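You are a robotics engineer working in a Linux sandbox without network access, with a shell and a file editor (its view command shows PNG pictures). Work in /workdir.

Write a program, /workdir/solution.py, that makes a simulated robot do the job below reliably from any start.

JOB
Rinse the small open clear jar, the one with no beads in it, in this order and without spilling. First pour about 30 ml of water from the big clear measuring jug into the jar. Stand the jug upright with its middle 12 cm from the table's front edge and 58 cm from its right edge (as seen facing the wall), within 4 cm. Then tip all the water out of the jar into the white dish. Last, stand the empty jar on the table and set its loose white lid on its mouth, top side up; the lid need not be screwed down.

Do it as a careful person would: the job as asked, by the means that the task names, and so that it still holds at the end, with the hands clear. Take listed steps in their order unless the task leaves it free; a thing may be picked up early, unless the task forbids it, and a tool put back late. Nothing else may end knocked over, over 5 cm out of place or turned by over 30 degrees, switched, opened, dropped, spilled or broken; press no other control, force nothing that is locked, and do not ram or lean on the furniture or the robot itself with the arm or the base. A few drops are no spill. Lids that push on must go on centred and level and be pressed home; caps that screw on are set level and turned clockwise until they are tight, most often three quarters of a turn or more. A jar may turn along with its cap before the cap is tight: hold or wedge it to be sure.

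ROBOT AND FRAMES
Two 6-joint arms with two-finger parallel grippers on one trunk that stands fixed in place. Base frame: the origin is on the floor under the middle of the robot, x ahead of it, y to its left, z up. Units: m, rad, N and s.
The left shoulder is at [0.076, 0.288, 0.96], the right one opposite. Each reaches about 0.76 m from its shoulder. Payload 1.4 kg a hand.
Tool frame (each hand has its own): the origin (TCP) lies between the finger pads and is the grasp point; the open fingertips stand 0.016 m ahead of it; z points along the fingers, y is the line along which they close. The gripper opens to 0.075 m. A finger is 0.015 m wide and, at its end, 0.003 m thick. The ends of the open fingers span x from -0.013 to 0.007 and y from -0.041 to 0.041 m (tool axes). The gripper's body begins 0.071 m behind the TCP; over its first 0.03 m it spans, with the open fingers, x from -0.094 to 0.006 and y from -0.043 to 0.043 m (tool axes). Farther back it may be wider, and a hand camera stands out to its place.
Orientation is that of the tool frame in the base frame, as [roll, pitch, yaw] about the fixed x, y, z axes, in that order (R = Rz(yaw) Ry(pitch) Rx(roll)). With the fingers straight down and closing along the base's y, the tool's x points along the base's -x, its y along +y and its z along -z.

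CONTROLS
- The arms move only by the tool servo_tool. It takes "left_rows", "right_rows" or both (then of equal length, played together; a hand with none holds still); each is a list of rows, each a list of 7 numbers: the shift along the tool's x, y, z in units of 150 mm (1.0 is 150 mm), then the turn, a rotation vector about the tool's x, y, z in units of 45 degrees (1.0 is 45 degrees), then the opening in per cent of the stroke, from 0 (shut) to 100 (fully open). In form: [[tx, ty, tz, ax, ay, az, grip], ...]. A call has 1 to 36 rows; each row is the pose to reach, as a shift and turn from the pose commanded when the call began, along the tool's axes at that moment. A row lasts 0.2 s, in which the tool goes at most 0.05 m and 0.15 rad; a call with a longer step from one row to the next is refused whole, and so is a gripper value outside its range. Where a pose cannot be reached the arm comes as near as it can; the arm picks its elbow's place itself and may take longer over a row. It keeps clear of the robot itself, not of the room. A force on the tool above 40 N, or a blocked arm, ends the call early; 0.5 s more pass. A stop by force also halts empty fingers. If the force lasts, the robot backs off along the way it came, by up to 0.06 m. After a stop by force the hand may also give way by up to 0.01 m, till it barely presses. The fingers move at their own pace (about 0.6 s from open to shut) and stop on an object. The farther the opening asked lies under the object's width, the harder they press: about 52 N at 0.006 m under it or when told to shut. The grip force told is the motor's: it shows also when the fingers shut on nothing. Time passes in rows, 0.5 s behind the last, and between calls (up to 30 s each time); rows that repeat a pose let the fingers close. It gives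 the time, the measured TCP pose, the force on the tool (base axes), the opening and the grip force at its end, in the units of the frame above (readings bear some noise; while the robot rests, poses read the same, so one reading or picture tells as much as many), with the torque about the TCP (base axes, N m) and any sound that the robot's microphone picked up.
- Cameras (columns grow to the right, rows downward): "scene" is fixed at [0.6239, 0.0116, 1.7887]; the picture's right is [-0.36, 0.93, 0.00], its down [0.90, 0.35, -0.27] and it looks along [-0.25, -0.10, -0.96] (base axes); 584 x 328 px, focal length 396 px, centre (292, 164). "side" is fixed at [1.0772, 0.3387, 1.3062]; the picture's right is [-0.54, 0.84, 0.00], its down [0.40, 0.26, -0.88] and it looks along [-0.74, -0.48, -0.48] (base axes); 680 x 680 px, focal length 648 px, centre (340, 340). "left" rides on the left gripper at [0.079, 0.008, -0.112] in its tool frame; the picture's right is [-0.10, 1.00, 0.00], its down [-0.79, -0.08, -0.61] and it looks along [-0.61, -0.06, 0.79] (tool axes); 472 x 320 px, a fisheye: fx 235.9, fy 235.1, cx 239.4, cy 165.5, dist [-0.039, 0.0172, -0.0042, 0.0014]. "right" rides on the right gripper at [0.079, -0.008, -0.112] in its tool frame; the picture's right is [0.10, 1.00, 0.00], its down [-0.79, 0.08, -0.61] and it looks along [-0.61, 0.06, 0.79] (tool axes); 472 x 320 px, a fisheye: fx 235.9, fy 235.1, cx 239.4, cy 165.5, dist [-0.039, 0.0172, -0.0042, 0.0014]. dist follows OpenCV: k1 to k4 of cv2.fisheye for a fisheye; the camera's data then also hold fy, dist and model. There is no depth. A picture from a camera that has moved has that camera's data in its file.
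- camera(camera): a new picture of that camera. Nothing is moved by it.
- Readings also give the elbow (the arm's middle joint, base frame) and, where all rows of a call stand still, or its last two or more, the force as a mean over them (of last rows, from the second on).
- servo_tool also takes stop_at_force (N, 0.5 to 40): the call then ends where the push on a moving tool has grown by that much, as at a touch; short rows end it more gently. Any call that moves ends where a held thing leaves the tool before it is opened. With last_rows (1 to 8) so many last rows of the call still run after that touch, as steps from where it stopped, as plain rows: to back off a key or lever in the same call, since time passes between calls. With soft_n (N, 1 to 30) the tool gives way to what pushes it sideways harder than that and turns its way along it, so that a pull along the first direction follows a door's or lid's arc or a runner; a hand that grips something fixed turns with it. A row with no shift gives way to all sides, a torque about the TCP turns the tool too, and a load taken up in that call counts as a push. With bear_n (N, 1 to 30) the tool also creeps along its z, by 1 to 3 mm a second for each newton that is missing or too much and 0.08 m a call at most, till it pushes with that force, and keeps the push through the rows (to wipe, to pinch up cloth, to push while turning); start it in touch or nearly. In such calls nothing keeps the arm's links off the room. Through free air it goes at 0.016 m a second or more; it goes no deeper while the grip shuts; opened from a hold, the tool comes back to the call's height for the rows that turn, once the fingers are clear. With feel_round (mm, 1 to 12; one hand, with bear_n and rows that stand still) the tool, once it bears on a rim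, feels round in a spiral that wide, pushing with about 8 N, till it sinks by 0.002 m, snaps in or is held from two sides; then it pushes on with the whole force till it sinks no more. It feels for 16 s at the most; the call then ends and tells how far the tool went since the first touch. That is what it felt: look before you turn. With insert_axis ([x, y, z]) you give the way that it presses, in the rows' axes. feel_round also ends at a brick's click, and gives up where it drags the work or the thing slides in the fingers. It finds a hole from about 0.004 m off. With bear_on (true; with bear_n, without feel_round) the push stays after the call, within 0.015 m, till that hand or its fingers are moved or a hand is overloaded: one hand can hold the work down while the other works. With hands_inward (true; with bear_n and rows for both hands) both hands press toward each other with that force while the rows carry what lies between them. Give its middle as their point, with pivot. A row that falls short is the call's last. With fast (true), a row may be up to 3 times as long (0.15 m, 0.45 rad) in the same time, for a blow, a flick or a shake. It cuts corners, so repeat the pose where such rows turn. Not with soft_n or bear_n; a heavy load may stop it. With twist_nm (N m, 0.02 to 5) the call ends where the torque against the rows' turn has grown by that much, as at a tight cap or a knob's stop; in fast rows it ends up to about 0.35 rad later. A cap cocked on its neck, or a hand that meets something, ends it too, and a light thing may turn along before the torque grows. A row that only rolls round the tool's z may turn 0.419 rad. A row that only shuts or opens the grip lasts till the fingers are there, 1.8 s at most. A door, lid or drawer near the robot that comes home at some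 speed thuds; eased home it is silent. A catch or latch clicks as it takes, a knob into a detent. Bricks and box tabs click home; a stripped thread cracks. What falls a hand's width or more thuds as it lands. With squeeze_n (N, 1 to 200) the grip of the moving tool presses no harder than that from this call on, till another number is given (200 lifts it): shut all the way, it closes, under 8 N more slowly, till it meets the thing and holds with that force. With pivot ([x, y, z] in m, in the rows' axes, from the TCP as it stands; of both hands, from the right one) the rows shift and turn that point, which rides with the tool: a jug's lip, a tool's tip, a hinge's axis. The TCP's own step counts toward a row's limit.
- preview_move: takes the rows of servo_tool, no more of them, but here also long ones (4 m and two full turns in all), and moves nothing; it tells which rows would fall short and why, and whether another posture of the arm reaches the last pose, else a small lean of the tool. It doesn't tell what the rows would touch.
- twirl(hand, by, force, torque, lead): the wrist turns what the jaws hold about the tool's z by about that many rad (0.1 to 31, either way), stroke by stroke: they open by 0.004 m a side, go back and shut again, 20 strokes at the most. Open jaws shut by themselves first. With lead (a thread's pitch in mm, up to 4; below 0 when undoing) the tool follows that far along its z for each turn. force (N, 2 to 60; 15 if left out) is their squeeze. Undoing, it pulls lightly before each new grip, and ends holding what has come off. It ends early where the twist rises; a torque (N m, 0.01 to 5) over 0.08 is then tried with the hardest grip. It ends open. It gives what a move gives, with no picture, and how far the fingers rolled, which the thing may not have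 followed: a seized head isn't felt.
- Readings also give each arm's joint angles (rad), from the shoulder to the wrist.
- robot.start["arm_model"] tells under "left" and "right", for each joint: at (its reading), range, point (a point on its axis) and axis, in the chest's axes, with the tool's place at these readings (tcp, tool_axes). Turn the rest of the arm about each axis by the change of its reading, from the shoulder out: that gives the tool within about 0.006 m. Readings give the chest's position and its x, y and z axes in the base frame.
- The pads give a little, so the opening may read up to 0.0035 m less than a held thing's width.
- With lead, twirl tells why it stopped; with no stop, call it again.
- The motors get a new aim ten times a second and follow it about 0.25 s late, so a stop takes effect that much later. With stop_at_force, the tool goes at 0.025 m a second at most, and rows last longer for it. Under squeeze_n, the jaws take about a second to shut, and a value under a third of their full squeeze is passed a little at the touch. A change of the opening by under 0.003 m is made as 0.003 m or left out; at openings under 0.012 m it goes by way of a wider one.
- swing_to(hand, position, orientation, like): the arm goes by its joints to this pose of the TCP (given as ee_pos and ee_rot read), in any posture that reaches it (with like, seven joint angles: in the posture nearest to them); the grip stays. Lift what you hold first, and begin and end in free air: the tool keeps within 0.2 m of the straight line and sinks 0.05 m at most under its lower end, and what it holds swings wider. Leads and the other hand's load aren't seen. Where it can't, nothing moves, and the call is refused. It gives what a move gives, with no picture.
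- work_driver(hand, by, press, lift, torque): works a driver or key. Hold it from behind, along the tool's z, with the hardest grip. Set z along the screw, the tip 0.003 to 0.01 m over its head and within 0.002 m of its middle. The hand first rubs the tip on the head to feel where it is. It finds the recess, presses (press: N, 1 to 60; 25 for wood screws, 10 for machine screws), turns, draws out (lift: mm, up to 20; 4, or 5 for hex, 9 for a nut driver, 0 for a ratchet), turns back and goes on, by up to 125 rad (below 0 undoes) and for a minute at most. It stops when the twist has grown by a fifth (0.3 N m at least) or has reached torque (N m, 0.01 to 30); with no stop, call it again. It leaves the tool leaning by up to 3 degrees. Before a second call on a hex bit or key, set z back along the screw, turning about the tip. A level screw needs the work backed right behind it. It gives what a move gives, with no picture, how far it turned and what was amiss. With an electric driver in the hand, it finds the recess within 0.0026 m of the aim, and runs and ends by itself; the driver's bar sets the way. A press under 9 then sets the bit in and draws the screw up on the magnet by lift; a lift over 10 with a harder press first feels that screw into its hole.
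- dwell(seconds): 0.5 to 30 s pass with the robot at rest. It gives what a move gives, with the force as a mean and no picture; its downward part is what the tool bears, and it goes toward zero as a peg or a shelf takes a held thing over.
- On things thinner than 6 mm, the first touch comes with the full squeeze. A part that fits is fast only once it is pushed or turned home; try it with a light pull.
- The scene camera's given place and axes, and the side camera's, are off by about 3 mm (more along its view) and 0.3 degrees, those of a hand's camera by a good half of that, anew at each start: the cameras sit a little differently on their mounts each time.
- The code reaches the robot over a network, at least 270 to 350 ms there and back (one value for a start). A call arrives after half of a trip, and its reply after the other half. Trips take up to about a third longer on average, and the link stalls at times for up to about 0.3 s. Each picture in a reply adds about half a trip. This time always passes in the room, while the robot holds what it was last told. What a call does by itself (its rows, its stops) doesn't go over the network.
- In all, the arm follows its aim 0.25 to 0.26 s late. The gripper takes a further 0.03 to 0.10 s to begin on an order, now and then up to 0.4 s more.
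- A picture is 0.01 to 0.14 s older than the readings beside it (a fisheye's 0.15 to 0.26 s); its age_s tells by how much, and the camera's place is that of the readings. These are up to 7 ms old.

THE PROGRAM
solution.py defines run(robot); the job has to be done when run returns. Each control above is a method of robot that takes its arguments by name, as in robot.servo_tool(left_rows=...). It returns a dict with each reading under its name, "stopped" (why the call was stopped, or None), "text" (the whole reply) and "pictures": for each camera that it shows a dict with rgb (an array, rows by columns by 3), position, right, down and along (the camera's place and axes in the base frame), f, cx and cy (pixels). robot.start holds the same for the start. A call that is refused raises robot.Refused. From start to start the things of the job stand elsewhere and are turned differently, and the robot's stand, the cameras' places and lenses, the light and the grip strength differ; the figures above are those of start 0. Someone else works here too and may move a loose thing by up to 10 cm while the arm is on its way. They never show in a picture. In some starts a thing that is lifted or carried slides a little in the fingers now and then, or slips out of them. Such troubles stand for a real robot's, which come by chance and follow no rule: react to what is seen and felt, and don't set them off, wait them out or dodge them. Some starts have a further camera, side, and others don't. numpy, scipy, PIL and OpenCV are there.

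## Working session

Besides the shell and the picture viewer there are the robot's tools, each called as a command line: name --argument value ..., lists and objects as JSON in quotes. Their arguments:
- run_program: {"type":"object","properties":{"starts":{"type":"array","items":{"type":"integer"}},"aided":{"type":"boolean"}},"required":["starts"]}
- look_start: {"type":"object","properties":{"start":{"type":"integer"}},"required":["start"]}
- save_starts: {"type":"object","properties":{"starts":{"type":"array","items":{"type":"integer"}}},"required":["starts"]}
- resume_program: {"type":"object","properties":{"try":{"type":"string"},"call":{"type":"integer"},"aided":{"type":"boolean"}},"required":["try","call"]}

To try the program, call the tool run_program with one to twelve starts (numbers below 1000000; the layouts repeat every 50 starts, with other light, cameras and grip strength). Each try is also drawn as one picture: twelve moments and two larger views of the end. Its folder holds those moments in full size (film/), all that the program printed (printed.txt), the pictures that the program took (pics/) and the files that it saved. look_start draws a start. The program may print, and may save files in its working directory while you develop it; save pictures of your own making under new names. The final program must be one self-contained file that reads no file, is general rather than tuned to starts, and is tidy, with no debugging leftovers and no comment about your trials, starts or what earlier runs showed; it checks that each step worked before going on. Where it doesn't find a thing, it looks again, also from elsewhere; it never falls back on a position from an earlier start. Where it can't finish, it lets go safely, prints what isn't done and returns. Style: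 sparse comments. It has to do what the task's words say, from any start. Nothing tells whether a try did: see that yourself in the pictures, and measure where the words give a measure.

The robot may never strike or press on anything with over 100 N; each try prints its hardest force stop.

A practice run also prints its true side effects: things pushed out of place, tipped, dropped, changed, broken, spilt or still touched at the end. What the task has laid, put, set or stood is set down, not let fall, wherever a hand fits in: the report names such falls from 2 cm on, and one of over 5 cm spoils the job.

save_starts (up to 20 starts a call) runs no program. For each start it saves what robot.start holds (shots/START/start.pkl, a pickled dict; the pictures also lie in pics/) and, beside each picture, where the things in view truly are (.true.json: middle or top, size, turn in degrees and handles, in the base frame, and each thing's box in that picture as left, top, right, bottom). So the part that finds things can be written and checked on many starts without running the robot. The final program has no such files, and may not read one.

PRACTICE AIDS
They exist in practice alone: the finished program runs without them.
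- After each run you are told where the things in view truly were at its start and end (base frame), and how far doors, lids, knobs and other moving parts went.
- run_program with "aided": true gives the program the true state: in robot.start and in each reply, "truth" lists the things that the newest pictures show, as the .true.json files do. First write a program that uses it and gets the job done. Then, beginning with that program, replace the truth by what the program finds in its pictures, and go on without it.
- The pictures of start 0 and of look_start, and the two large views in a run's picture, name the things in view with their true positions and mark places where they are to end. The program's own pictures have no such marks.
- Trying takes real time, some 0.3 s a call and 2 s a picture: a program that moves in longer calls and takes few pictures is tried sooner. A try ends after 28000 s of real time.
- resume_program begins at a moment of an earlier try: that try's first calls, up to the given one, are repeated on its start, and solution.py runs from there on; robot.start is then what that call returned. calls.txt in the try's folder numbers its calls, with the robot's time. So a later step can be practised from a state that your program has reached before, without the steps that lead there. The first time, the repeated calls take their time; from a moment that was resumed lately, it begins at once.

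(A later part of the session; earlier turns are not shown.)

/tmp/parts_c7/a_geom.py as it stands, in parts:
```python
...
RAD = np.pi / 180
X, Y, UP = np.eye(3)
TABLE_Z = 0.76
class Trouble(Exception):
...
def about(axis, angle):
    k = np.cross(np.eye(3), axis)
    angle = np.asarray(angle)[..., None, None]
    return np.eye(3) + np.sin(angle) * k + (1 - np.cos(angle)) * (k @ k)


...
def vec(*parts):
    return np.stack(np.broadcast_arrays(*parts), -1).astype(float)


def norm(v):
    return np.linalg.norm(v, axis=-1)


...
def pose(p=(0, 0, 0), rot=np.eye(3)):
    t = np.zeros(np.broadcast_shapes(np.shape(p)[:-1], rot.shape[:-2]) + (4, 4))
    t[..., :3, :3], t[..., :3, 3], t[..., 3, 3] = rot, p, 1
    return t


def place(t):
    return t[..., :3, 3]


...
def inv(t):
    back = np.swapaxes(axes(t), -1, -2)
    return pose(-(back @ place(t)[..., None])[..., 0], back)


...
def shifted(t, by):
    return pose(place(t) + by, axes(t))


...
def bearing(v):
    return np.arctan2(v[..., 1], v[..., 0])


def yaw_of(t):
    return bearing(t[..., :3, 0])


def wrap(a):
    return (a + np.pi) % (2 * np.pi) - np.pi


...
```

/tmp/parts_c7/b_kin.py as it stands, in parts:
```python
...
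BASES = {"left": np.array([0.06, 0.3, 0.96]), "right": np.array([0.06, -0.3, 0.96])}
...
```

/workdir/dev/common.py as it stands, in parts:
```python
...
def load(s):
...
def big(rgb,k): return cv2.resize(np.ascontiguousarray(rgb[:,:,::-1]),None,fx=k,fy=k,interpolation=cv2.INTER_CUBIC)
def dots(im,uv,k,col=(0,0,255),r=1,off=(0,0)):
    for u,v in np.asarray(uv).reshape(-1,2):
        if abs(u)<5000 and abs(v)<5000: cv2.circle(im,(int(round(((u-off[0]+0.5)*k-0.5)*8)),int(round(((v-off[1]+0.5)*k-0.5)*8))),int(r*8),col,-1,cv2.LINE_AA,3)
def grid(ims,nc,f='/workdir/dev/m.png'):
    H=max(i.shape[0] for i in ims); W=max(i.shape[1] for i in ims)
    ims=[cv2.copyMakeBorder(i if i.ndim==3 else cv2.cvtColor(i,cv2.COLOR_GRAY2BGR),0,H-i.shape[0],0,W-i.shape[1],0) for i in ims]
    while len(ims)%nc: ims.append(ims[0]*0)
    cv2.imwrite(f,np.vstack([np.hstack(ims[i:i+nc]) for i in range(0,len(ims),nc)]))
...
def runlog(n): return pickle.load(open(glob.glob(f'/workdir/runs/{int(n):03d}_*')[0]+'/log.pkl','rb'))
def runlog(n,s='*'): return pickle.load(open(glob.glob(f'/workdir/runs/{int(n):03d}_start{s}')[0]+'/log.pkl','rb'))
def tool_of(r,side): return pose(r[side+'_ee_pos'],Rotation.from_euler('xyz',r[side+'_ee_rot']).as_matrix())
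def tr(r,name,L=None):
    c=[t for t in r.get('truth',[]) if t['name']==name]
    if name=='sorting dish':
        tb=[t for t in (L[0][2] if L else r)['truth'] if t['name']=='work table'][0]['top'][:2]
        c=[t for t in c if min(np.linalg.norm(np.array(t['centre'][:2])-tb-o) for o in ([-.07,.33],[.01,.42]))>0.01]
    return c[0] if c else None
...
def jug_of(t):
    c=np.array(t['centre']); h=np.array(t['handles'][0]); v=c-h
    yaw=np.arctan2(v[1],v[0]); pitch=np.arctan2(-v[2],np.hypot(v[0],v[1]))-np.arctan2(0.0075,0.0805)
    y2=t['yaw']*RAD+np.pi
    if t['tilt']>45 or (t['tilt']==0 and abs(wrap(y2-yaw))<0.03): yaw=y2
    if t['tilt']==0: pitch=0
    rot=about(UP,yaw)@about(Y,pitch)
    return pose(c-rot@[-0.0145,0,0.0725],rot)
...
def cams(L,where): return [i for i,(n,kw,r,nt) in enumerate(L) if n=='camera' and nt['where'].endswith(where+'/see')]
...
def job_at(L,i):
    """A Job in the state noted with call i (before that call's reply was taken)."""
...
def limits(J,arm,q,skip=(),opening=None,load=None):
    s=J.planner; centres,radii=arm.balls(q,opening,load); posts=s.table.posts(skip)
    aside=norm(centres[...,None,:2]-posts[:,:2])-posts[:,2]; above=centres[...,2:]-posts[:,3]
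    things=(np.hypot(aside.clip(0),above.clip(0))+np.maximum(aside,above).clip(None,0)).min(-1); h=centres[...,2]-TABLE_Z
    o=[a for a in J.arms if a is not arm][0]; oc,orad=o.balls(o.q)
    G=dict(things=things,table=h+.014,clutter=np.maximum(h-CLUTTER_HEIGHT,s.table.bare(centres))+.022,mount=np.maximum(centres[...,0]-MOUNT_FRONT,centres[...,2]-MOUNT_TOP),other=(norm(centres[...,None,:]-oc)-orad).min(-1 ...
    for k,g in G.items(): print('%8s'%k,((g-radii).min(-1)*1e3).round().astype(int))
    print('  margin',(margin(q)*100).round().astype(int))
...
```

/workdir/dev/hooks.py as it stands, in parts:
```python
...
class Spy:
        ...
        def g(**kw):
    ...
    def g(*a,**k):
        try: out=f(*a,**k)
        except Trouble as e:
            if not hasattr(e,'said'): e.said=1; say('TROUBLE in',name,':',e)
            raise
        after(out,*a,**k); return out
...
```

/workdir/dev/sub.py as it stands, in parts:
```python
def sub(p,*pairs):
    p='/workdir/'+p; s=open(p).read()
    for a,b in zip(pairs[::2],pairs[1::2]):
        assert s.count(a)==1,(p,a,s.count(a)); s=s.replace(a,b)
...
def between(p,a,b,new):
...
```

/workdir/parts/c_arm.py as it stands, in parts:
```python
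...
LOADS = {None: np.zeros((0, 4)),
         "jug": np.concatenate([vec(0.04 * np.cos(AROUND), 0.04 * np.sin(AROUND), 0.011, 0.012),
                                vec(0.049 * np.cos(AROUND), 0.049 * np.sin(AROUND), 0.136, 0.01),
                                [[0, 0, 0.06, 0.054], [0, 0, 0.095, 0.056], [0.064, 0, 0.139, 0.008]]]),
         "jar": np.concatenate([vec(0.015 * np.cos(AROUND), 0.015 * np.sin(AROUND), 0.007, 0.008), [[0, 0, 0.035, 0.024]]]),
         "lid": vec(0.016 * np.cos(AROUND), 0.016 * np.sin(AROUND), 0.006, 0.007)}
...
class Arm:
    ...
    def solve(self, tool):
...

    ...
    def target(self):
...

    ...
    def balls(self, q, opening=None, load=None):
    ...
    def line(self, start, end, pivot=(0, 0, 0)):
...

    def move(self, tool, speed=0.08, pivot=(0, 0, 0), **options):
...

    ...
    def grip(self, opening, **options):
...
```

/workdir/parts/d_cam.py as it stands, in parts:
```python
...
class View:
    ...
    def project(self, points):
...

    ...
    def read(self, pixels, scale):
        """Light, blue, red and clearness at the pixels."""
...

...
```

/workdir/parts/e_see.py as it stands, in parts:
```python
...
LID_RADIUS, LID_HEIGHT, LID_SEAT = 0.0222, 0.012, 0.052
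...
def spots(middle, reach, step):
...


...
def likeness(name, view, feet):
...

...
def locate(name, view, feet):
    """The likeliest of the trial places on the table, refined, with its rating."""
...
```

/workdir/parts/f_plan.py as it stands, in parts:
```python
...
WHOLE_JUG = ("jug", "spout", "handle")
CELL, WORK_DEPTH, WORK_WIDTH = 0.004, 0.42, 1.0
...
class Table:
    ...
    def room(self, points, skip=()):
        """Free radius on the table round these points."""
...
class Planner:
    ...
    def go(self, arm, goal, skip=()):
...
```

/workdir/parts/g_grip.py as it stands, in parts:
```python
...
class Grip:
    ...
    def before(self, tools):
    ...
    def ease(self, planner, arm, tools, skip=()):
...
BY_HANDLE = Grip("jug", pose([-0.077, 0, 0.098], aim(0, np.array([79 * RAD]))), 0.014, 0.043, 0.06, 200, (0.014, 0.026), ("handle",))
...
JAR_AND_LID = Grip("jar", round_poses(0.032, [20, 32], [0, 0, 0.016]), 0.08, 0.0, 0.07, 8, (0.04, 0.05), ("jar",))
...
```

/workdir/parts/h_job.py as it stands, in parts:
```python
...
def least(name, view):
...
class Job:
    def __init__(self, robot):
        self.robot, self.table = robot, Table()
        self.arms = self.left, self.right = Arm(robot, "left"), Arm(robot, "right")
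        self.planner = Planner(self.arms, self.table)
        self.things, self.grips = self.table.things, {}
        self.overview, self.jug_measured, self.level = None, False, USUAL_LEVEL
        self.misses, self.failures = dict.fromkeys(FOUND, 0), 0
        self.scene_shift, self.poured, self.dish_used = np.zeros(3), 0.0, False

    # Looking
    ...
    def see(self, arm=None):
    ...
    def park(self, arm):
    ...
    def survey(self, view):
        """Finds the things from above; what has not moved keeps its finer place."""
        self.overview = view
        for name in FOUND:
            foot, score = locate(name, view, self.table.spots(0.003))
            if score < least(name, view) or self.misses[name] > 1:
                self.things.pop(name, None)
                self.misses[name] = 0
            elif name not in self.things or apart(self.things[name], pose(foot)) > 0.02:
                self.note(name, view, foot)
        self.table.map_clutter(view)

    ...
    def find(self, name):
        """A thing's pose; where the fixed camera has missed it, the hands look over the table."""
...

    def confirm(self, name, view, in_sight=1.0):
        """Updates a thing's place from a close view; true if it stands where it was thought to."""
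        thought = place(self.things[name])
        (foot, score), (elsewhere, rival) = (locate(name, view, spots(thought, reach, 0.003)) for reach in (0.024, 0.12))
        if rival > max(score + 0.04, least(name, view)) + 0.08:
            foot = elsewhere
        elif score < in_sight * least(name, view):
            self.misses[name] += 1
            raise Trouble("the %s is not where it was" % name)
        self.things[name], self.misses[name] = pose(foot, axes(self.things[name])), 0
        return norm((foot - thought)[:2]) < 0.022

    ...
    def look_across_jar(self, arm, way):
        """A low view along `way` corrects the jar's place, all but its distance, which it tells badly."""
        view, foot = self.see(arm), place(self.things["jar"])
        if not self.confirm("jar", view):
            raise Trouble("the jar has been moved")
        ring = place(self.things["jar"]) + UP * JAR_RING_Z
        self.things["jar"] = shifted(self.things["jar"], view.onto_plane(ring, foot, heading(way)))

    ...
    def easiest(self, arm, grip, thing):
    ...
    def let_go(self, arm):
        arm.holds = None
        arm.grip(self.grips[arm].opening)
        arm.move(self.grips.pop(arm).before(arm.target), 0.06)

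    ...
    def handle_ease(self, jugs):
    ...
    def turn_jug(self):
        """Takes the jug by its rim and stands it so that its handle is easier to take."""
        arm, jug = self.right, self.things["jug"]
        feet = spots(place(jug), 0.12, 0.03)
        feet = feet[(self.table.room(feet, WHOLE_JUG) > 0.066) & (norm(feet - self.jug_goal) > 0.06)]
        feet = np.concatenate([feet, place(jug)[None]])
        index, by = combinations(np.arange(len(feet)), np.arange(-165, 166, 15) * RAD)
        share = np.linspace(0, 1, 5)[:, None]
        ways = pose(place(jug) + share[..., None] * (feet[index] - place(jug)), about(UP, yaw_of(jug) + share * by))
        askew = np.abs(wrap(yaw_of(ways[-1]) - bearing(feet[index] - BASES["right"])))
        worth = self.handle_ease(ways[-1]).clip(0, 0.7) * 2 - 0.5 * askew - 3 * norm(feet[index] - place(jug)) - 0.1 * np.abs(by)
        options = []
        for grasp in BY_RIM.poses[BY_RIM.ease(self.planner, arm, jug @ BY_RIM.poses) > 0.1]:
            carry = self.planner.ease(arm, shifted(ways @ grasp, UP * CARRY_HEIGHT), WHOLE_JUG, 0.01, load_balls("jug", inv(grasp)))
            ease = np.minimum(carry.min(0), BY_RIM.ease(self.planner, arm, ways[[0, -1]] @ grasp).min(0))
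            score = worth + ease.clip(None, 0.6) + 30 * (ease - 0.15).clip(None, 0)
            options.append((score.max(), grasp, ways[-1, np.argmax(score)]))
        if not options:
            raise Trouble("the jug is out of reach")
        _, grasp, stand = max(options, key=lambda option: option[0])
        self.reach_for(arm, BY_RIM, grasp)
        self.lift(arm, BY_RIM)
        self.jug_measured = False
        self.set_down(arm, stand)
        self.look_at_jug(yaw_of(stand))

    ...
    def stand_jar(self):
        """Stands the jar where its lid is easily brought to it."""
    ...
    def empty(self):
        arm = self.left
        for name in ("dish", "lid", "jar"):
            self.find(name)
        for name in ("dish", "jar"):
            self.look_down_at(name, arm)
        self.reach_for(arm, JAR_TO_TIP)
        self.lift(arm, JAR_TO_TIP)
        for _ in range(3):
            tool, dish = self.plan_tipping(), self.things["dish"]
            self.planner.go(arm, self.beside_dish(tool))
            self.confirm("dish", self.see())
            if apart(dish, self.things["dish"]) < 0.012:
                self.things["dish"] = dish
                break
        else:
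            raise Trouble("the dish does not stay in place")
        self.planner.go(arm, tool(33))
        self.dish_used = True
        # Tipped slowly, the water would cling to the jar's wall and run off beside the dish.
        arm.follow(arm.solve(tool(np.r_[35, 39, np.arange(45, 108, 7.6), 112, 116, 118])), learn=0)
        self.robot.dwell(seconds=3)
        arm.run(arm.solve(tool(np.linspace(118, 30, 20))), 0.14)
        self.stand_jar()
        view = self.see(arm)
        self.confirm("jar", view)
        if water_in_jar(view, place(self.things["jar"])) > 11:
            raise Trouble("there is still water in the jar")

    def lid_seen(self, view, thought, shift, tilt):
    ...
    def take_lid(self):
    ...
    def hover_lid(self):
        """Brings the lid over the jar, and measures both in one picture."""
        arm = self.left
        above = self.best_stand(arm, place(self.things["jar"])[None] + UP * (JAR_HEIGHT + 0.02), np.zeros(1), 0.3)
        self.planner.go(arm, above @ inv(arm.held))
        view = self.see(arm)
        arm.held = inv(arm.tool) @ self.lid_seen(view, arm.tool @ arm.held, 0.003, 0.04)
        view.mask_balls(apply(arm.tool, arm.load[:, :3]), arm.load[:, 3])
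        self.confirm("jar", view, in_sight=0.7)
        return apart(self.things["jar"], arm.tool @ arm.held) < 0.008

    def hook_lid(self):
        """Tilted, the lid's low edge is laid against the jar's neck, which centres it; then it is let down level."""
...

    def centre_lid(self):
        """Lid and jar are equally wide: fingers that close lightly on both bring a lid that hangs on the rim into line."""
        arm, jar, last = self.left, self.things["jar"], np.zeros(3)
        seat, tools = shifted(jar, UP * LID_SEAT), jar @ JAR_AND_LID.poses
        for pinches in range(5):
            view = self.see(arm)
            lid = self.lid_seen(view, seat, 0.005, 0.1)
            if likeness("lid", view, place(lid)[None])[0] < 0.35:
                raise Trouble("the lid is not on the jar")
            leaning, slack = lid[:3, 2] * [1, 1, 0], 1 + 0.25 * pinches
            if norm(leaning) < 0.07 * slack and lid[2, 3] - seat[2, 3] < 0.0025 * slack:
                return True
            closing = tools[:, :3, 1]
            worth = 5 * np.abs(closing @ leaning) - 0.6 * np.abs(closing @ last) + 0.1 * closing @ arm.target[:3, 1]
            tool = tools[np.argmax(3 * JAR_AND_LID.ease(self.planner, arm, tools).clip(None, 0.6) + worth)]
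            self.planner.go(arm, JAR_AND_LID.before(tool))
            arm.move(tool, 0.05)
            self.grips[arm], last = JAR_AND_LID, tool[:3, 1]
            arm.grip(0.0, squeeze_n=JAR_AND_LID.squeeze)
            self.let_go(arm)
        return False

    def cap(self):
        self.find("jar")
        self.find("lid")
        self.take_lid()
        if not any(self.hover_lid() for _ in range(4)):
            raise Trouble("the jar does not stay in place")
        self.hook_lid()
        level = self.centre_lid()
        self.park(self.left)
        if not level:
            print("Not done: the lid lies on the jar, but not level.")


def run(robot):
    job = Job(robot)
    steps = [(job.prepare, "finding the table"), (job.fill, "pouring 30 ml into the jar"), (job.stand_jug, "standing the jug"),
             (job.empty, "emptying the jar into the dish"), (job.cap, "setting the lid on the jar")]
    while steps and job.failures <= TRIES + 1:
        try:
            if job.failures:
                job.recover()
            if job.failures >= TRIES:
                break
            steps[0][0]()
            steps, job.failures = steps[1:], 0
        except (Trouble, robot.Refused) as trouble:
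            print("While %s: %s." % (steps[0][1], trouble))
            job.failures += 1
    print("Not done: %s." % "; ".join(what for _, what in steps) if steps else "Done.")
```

```bash
cd /workdir; python3 - <<'E'
exec(open('dev/sub.py').read())
p='parts/h_job.py'
sub(p,'def confirm(self, name, view, in_sight=1.0):','def confirm(self, name, view, faint=False):','score < in_sight * least(name, view)','score < least(name, view) * (0.75 if faint else 1)',
'in_sight=0.7','faint=True',
'''        view, foot = self.see(arm), place(self.things["jar"])
        if not self.confirm("jar", view):''','''        view, foot = self.see(arm), place(self.things["jar"])
        if not self.confirm("jar", view, faint=True):''',
'''        self.stand_jar()
        view = self.see(arm)
        self.confirm("jar", view)
''','''        self.stand_jar()
        view = self.see(arm)
        self.confirm("jar", view, faint=True)
''',
'''        self.scene_shift, self.poured, self.dish_used = np.zeros(3), 0.0, False
''','''        self.scene_shift, self.poured, self.dish_used, self.capped = np.zeros(3), 0.0, False, False
''',
'''        self.overview = view
''','''        self.overview = view
        if self.capped:
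            seat, score = locate("lid", view, spots(place(self.things["jar"]) + UP * LID_SEAT, 0.018, 0.003))
            self.capped = score > least("lid", view)
            if self.capped:
                return
''',
'''        arm.holds = None
        arm.grip(arm.width + 0.005)
''','''        arm.holds, self.capped = None, True
        arm.grip(arm.width + 0.005)
''')
between(p,'    def centre_lid(self):','\n\ndef run(robot):','''    def centre_lid(self):
        """Lid and jar are equally wide: fingers that close lightly on both bring a lid that hangs on the rim into line."""
        arm, jar, last = self.left, self.things["jar"], np.zeros(3)
        seat, tools = shifted(jar, UP * LID_SEAT), jar @ JAR_AND_LID.poses
        for pinches in range(4):
            view = self.see(arm)
            lid = self.lid_seen(view, seat, 0.005, 0.1)
            if likeness("lid", view, place(lid)[None])[0] < 0.35:
                raise Trouble("the lid was not seen on the jar")
            leaning, slack = lid[:3, 2] * [1, 1, 0], 1 + 0.15 * (pinches + self.failures)
            if norm(leaning) < 0.07 * slack and lid[2, 3] - seat[2, 3] < 0.003 * slack:
                return
            closing = tools[:, :3, 1]
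            worth = 5 * np.abs(closing @ leaning) - 0.6 * np.abs(closing @ last) + 0.1 * closing @ arm.target[:3, 1]
            tool = tools[np.argmax(3 * JAR_AND_LID.ease(self.planner, arm, tools).clip(None, 0.6) + worth)]
            self.planner.go(arm, JAR_AND_LID.before(tool))
            self.grips[arm], last = JAR_AND_LID, tool[:3, 1]
            arm.move(tool, 0.05)
            arm.grip(0.0, squeeze_n=JAR_AND_LID.squeeze)
            self.let_go(arm)
        raise Trouble("the lid does not lie level")

    def cap(self):
        arm, jar = self.left, self.find("jar")
        if self.capped:
            arm.opening = JAR_AND_LID.opening
            self.planner.go(arm, JAR_AND_LID.before(jar @ self.easiest(arm, JAR_AND_LID, jar)[0]))
        else:
            self.find("lid")
            self.take_lid()
            if not any(self.hover_lid() for _ in range(4)):
                raise Trouble("the jar does not stay in place")
            self.hook_lid()
        self.centre_lid()
        self.park(arm)
''')
E
cat dev/sub.py; tail -32 parts/h_job.py; cat > /tmp/t.py <<'E'
exec(open('/workdir/dev/common.py').read())
for n,s in((37,39),(31,20)):
  L=runlog(n,s)
  for i in cams(L,'look_at_jug')[1::2][:5]:
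    J=job_at(L,i+1); jug=J.things['jug']; print(s,i,place(jug).round(3),'yaw %.0f'%(yaw_of(jug)/RAD),'ease %.2f'%J.handle_ease(jug[None])[0],'jar',place(J.things['jar']).round(3))
    tools=jug@BY_HANDLE.poses[0]; q=J.right.solve(np.array([tools,BY_HANDLE.before(tools)])); 
    if i==cams(L,'look_at_jug')[3]: print((q/RAD).round()); limits(J,J.right,q,WHOLE_JUG,.06,LOADS[None])
E
python3 /tmp/t.py
```

```text
def sub(p,*pairs):
    p='/workdir/'+p; s=open(p).read()
    for a,b in zip(pairs[::2],pairs[1::2]):
        assert s.count(a)==1,(p,a,s.count(a)); s=s.replace(a,b)
    open(p,'w').write(s)
def between(p,a,b,new):
    p='/workdir/'+p; s=open(p).read(); i=s.index(a); j=s.index(b,i) if b else len(s)
    open(p,'w').write(s[:i]+new+s[j:])

    def cap(self):
        arm, jar = self.left, self.find("jar")
        if self.capped:
            arm.opening = JAR_AND_LID.opening
            self.planner.go(arm, JAR_AND_LID.before(jar @ self.easiest(arm, JAR_AND_LID, jar)[0]))
        else:
            self.find("lid")
            self.take_lid()
            if not any(self.hover_lid() for _ in range(4)):
                raise Trouble("the jar does not stay in place")
            self.hook_lid()
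        self.centre_lid()
        self.park(arm)


def run(robot):
    job = Job(robot)
    steps = [(job.prepare, "finding the table"), (job.fill, "pouring 30 ml into the jar"), (job.stand_jug, "standing the jug"),
             (job.empty, "emptying the jar into the dish"), (job.cap, "setting the lid on the jar")]
    while steps and job.failures <= TRIES + 1:
        try:
            if job.failures:
                job.recover()
            if job.failures >= TRIES:
                break
            steps[0][0]()
            steps, job.failures = steps[1:], 0
        except (Trouble, robot.Refused) as trouble:
            print("While %s: %s." % (steps[0][1], trouble))
            job.failures += 1
    print("Not done: %s." % "; ".join(what for _, what in steps) if steps else "Done.")
39 18 [ 0.416 -0.215  0.759] yaw 117 ease -4.88 jar [0.611 0.069 0.76 ]
39 45 [ 0.457 -0.217  0.758] yaw 26 ease -2.27 jar [0.561 0.01  0.76 ]
[[ -9.  23. 174. -97.  37.   6.]
 [-19.  11. 182. -90.  47.   9.]]
  things [260 300]
   table [33 47]
 clutter [262 288]
   mount [24 24]
   other [549 542]
  margin [-16 -12]
39 60 [ 0.47  -0.219  0.759] yaw 28 ease -1.11 jar [0.561 0.01  0.76 ]
39 75 [ 0.482 -0.219  0.759] yaw 31 ease -0.11 jar [0.561 0.01  0.76 ]
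39 90 [ 0.496 -0.219  0.76 ] yaw 33 ease 0.49 jar [0.561 0.01  0.76 ]
20 18 [ 0.398 -0.199  0.759] yaw -138 ease -7.31 jar [0.502 0.03  0.76 ]
20 37 [ 0.403 -0.181  0.76 ] yaw 41 ease -2.07 jar [0.502 0.03  0.76 ]
[[-11.  20. 177. -91.  50.  14.]
 [-24.  -0. 181. -67.  63.  23.]]
  things [258 301]
   table [35 49]
 clutter [248 213]
   mount [14 14]
   other [545 522]
  margin [ -5 -10]
20 52 [ 0.417 -0.178  0.76 ] yaw 43 ease -1.04 jar [0.502 0.03  0.76 ]
20 67 [ 0.431 -0.176  0.76 ] yaw 44 ease -0.12 jar [0.502 0.03  0.76 ]
20 82 [ 0.44  -0.169  0.761] yaw 48 ease 0.59 jar [0.502 0.03  0.76 ]
```

```bash
cd /workdir; cat > /tmp/t.py <<'E'
exec(open('/workdir/dev/common.py').read())
ims=[]
for n,s,i in((37,39,46),(31,20,38)):
    L=runlog(n,s); J=job_at(L,i); v=J.overview; im=big(v.rgb,1.4)
    cells=vec(*np.meshgrid(J.table.front+np.arange(150)*CELL,J.table.right+np.arange(360)*CELL),TABLE_Z)
    dots(im,v.project(cells[(J.table.to_clutter==0)&(cells[...,0]<J.table.front+.42)]),1.4,(0,0,255),.6); ims.append(im)
grid(ims,2)
E
python3 /tmp/t.py
```

```text
(no output)
```

View /workdir/dev/m.png

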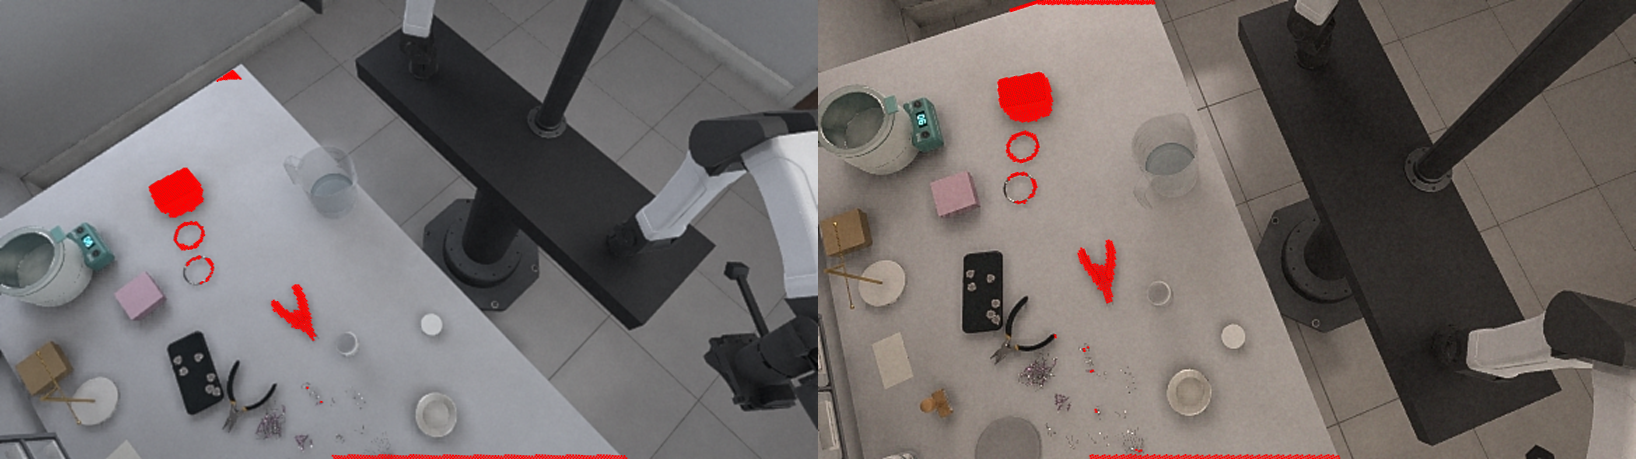

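```bash
cd /workdir; cat > /tmp/t.py <<'E'
exec(open('/workdir/dev/common.py').read())
L=runlog(37,39); self=job_at(L,46); arm,jug=self.right,self.things['jug']
feet = spots(place(jug), 0.12, 0.03); print(len(feet), self.table.front,self.table.right)
print(self.table.room(feet, WHOLE_JUG).round(3))
print(np.c_[feet[:,:2],self.handle_ease(pose(feet,about(UP,bearing(feet-BASES['right']))))].round(2)[::3].tolist())
print(L[46][3]['things']['jug'][:3,3], L[56][3]['things'].get('jug'))
for i in range(46,58):
    t=tr(L[i][2],'water jug'); a=L[i][3]['arms']['right']
    print(i,L[i][3]['where'][20:],t and (place(jug_of(t)).round(3),t['tilt']),a['holds'] and place(a['tool']@a['held']).round(3),L[i][2].get('right_gripper_width'))
E
python3 /tmp/t.py
```

```text
49 0.35 -0.7
[-0.013  0.017  0.017  0.017  0.017  0.017  0.047  0.047  0.047  0.047  0.047  0.047  0.047  0.077  0.077  0.077  0.077  0.077  0.077  0.077  0.107  0.107  0.107  0.107  0.107
  0.107  0.107  0.107  0.107  0.137  0.137  0.137  0.137  0.137  0.133  0.127  0.167  0.167  0.166  0.142  0.122  0.104  0.097  0.165  0.148  0.124  0.1    0.08   0.112]
[[0.34, -0.22, -6.05], [0.37, -0.22, -6.28], [0.4, -0.31, -11.56], [0.4, -0.22, -7.59], [0.4, -0.13, -2.52], [0.43, -0.25, -2.92], [0.43, -0.16, -4.73], [0.46, -0.31, -2.59], [0.46, -0.22, -1.93], [0.46, -0.13, -0.89], [0.49, -0.28, -0.94], [0.49, -0.19, -0.69], [0.52, -0.31, -1.06], [0.52, -0.22, -0.79], [0.52, -0.13, -0.04], [0.55, -0.22, 0.04], [0.58, -0.22, 0.35]]
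[ 0.4568 -0.2167  0.7584] [[ 0.758  -0.6522  0.      0.4568]
 [ 0.6522  0.758   0.     -0.2167]
 [ 0.      0.      1.      0.7584]
 [ 0.      0.      0.      1.    ]]
46 g/reach_for (array([ 0.459, -0.218,  0.76 ]), 0) None 0.0446
47 g/reach_for/see (array([ 0.459, -0.218,  0.76 ]), 0) None None
48 g/reach_for (array([ 0.459, -0.218,  0.76 ]), 0) None 0.0446
49 g/lift (array([ 0.473, -0.224,  0.762]), 2) None 0.0043
50 g/lift (array([ 0.472, -0.222,  0.762]), 2) [ 0.457 -0.217  0.758] 0.0043
51 g/lift (array([ 0.473, -0.224,  0.777]), 2) [ 0.459 -0.215  0.76 ] 0.0043
52 g/set_down (array([ 0.473, -0.219,  0.779]), 2) [ 0.458 -0.214  0.776] 0.0043
53 g/set_down (array([ 0.474, -0.22 ,  0.764]), 1) [ 0.457 -0.216  0.777] 0.0043
54 g/set_down (array([ 0.473, -0.22 ,  0.761]), 1) [ 0.459 -0.217  0.762] 0.0043
55 g/set_down/let_go (array([ 0.473, -0.219,  0.76 ]), 0) None 0.0443
56 g/set_down/let_go (array([ 0.473, -0.219,  0.76 ]), 0) None 0.0443
57 g/look_at_jug (array([ 0.473, -0.219,  0.76 ]), 0) None 0.0
```

```bash
cd /workdir; cat > /tmp/t.py <<'E'
exec(open('/workdir/dev/common.py').read())
import inspect,textwrap
L=runlog(37,39); self=job_at(L,46); arm=self.right
src=open('parts/h_job.py').read(); a=src.index('        arm, jug = self.right, self.things["jug"]'); b=src.index('        if not options')
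for i in (46,):
    exec(textwrap.dedent(src[a:b]))
    he=self.handle_ease(ways[-1]); print('best handle',np.sort(he)[-5:], (he>.3).sum(), 'options',[round(o[0],2) for o in options])
    k=np.argmax(he); print(feet[index[k]],by[k]/RAD)
    T=pose([.496,-.219,.76],about(UP,33*RAD))[None]; print(self.handle_ease(T)); t=T[0]@BY_HANDLE.poses[0]; limits(self,arm,arm.solve(np.array([t,BY_HANDLE.before(t)])),WHOLE_JUG,.06,LOADS[None])
    c,r=arm.balls(arm.q); cc,rr=self.left.balls(self.left.q); print(place(self.left.tool), place(arm.tool))
E
python3 /tmp/t.py
```

```text
best handle [1. 1. 1. 1. 1.] 123 options [1.66, 1.66, 1.66, 1.66, 1.66, 1.66, 1.66, 1.66, 1.66, 1.66, 1.66, 1.66]
[ 0.4568 -0.2767  0.7584] -59.99999999999999
[0.535]
  things [247 288]
   table [34 48]
 clutter [236 262]
   mount [31 42]
   other [557 550]
  margin [13 14]
[0.1986 0.5002 1.0015] [ 0.4097 -0.1074  0.947 ]
```

```bash
cd /workdir; cat > /tmp/t.py <<'E'
exec(open('/workdir/dev/common.py').read())
R={}
for d in sorted(glob.glob('runs/03[0147]_*')):
    L=pickle.load(open(d+'/log.pkl','rb'))
    for i,l in enumerate(L):
        if l[3].get('where','').endswith('turn_jug/lift') and 'squeeze_n' in l[1] and tr(l[2],'water jug') and tr(L[i-1][2],'water jug'):
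            a=l[3]['arms']['right']; g=inv(l[3]['things']['jug'])@a['tool']; lean=np.arccos(-g[2,2])/RAD; side=bearing(place(g))
            way=np.sign(wrap(bearing(g[:3,2])-side)); t0,t1=[tr(L[j][2],'water jug') for j in (i-1,i+2)]
            if not t1: continue
            T=[tool_of(L[j][2],'right') for j in (i-1,i+2)]
            dy=wrap((t1['yaw']-t0['yaw'])*RAD-wrap(bearing(T[1][:3,1])-bearing(T[0][:3,1])))/RAD
            R.setdefault((int(round(lean/15)*15),int(way)),[]).append(int(round(dy*way)))
for k in sorted(R): print(k,sorted(R[k]))
E
python3 /tmp/t.py
```

```text
(15, -1) [-16, -15, -14, -14, -14, -8]
(15, 1) [-17, -16, -16, -16, -15, -15, -15, -15, -14, -14, -14, -13, -13, -13, -12, -12, -12, -12, -11, -11]
(30, -1) [-9]
(30, 1) [-11, -8, -8, -8, -7]
(45, -1) [-1]
(45, 1) [-3, -3, -2, 0]
```

```bash
cd /workdir; ls; wc -l parts/*.py; cat dev/mk.sh; cat parts/g_grip.py
```

```text
dev
old
parts
pics
runs
shots
solution.py
start0
  108 parts/a_geom.py
   61 parts/b_kin.py
  155 parts/c_arm.py
  151 parts/d_cam.py
  259 parts/e_see.py
  140 parts/f_plan.py
   64 parts/g_grip.py
  592 parts/h_job.py
 1530 total
#!/bin/bash
cd /workdir
python3 - "$@" <<'P'
import glob,sys
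src='\n\n\n'.join(open(f).read().strip('\n') for f in sorted(glob.glob('parts/*.py')))+'\n'
for a in sys.argv[1:]: src+=open('dev/%s.py'%a).read()
compile(src,'s','exec'); open('solution.py','w').write(src); print(len(src.split('\n')),'lines')
P


# ------------------------------------------------------- grips and motions

class Grip:
    """Ways to hold a thing: `poses` of the tool in its frame, each reached from `up` above and `back` behind."""

    def __init__(self, thing, poses, up, back, opening, squeeze, widths, touches):
        self.thing, self.poses, self.up, self.back = thing, poses, up, back
        self.opening, self.squeeze, self.widths, self.touches = opening, squeeze, widths, touches

    def before(self, tools):
        return shifted(tools, UP * self.up - self.back * heading(bearing(tools[..., :3, 2])))

    def ease(self, planner, arm, tools, skip=()):
        return planner.ease(arm, np.stack([tools, self.before(tools)]), self.touches + skip, self.opening, LOADS[None]).min(0)


def rim_poses():
    side, way, lean = combinations(np.array([-138, -90, 90, 138]) * RAD, (1, -1), np.array([15, 30, 45]) * RAD)
    return pose(rot=about(UP, side)) @ pose(vec(0.0555, way * 0.007, 0.119), about(Y, 3 * RAD) @ aim(way * 90 * RAD, lean))


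def round_poses(height, leans, reach):
    rot = aim(*combinations(np.arange(-180, 180, 10) * RAD, np.array(leans) * RAD))
    return pose(UP * height - rot @ np.array(reach), rot)


BY_HANDLE = Grip("jug", pose([-0.077, 0, 0.098], aim(0, np.array([79 * RAD]))), 0.014, 0.043, 0.06, 200, (0.014, 0.026), ("handle",))
BY_RIM = Grip("jug", rim_poses(), 0.06, 0.0, 0.045, 200, (0.002, 0.014), WHOLE_JUG)
JAR_TO_TIP = Grip("jar", round_poses(0.03, [50], [0, 0, 0]), 0.06, 0.03, STROKE, 20, (0.039, 0.048), ("jar",))
JAR_TO_MOVE = Grip("jar", round_poses(0.03, [20, 35, 50], [0, 0, 0]), 0.06, 0.03, STROKE, 20, (0.039, 0.048), ("jar",))
BY_SKIRT = Grip("lid", round_poses(0.003, [20], [0.003, 0, 0.016]), 0.065, 0.0, 0.07, 15, (0.04, 0.048), ("lid",))
JAR_AND_LID = Grip("jar", round_poses(0.032, [20, 32], [0, 0, 0.016]), 0.08, 0.0, 0.07, 8, (0.04, 0.05), ("jar",))

JUG_WEIGHT, CARRY_HEIGHT = 6.2, 0.017
JUG_TOE, FIRST_TILT = np.array([0.0505, 0.0, 0.0]), 15 * RAD


def pouring(jar, way, tilt, onset):
    """Poses of the jug: its toe stays low over the table, and from the onset on it tilts about its lip."""
    def rise(angle):
        return (about(Y, angle) @ (JUG_LIP - JUG_TOE))[..., 2]

    share = np.minimum(np.asarray(tilt) / onset, 1)
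    toe = CARRY_HEIGHT + (0.069 - rise(onset) - CARRY_HEIGHT) * eased(share)
    lip = jar + heading(way) * (0.001 - 0.036 * (1 - share))[..., None] + UP * (toe + rise(share * onset))[..., None]
    rot = about(UP, way) @ about(Y, tilt)
    return pose(lip - rot @ JUG_LIP, rot)


def tipping(dish, azimuth, spin, drift, rise, tilt):
    """Poses of the jar with its lip over the dish; the lip draws back as the water begins to shoot forward."""
    way = azimuth + drift * (tilt - 90 * RAD)
    rot = about(UP, way) @ about(Y, tilt)
    height = 0.038 + np.maximum(0.04 / np.tan(np.minimum(tilt, 90 * RAD)), rise * eased((tilt - 75 * RAD) / (45 * RAD)))
    ahead = 0.002 - 0.012 * eased((tilt - 50 * RAD) / (30 * RAD))
    return pose(dish + height[..., None] * UP + ahead[..., None] * heading(way) - rot @ JAR_LIP, rot @ about(UP, spin))


def hooking(side):
    """Poses of the lid over the jar's mouth; its edge on one side goes down first."""
    along, height, tilt = np.array([[-0.005, 0.004, 20], [-0.005, -0.003, 20], [0.003, -0.003, 20], [0.002, -0.005, 0]]).T
    return pose(vec(side * (along - LID_RADIUS), 0, height), about(Y, -side * tilt * RAD)) @ pose(side * LID_RADIUS * X)
```

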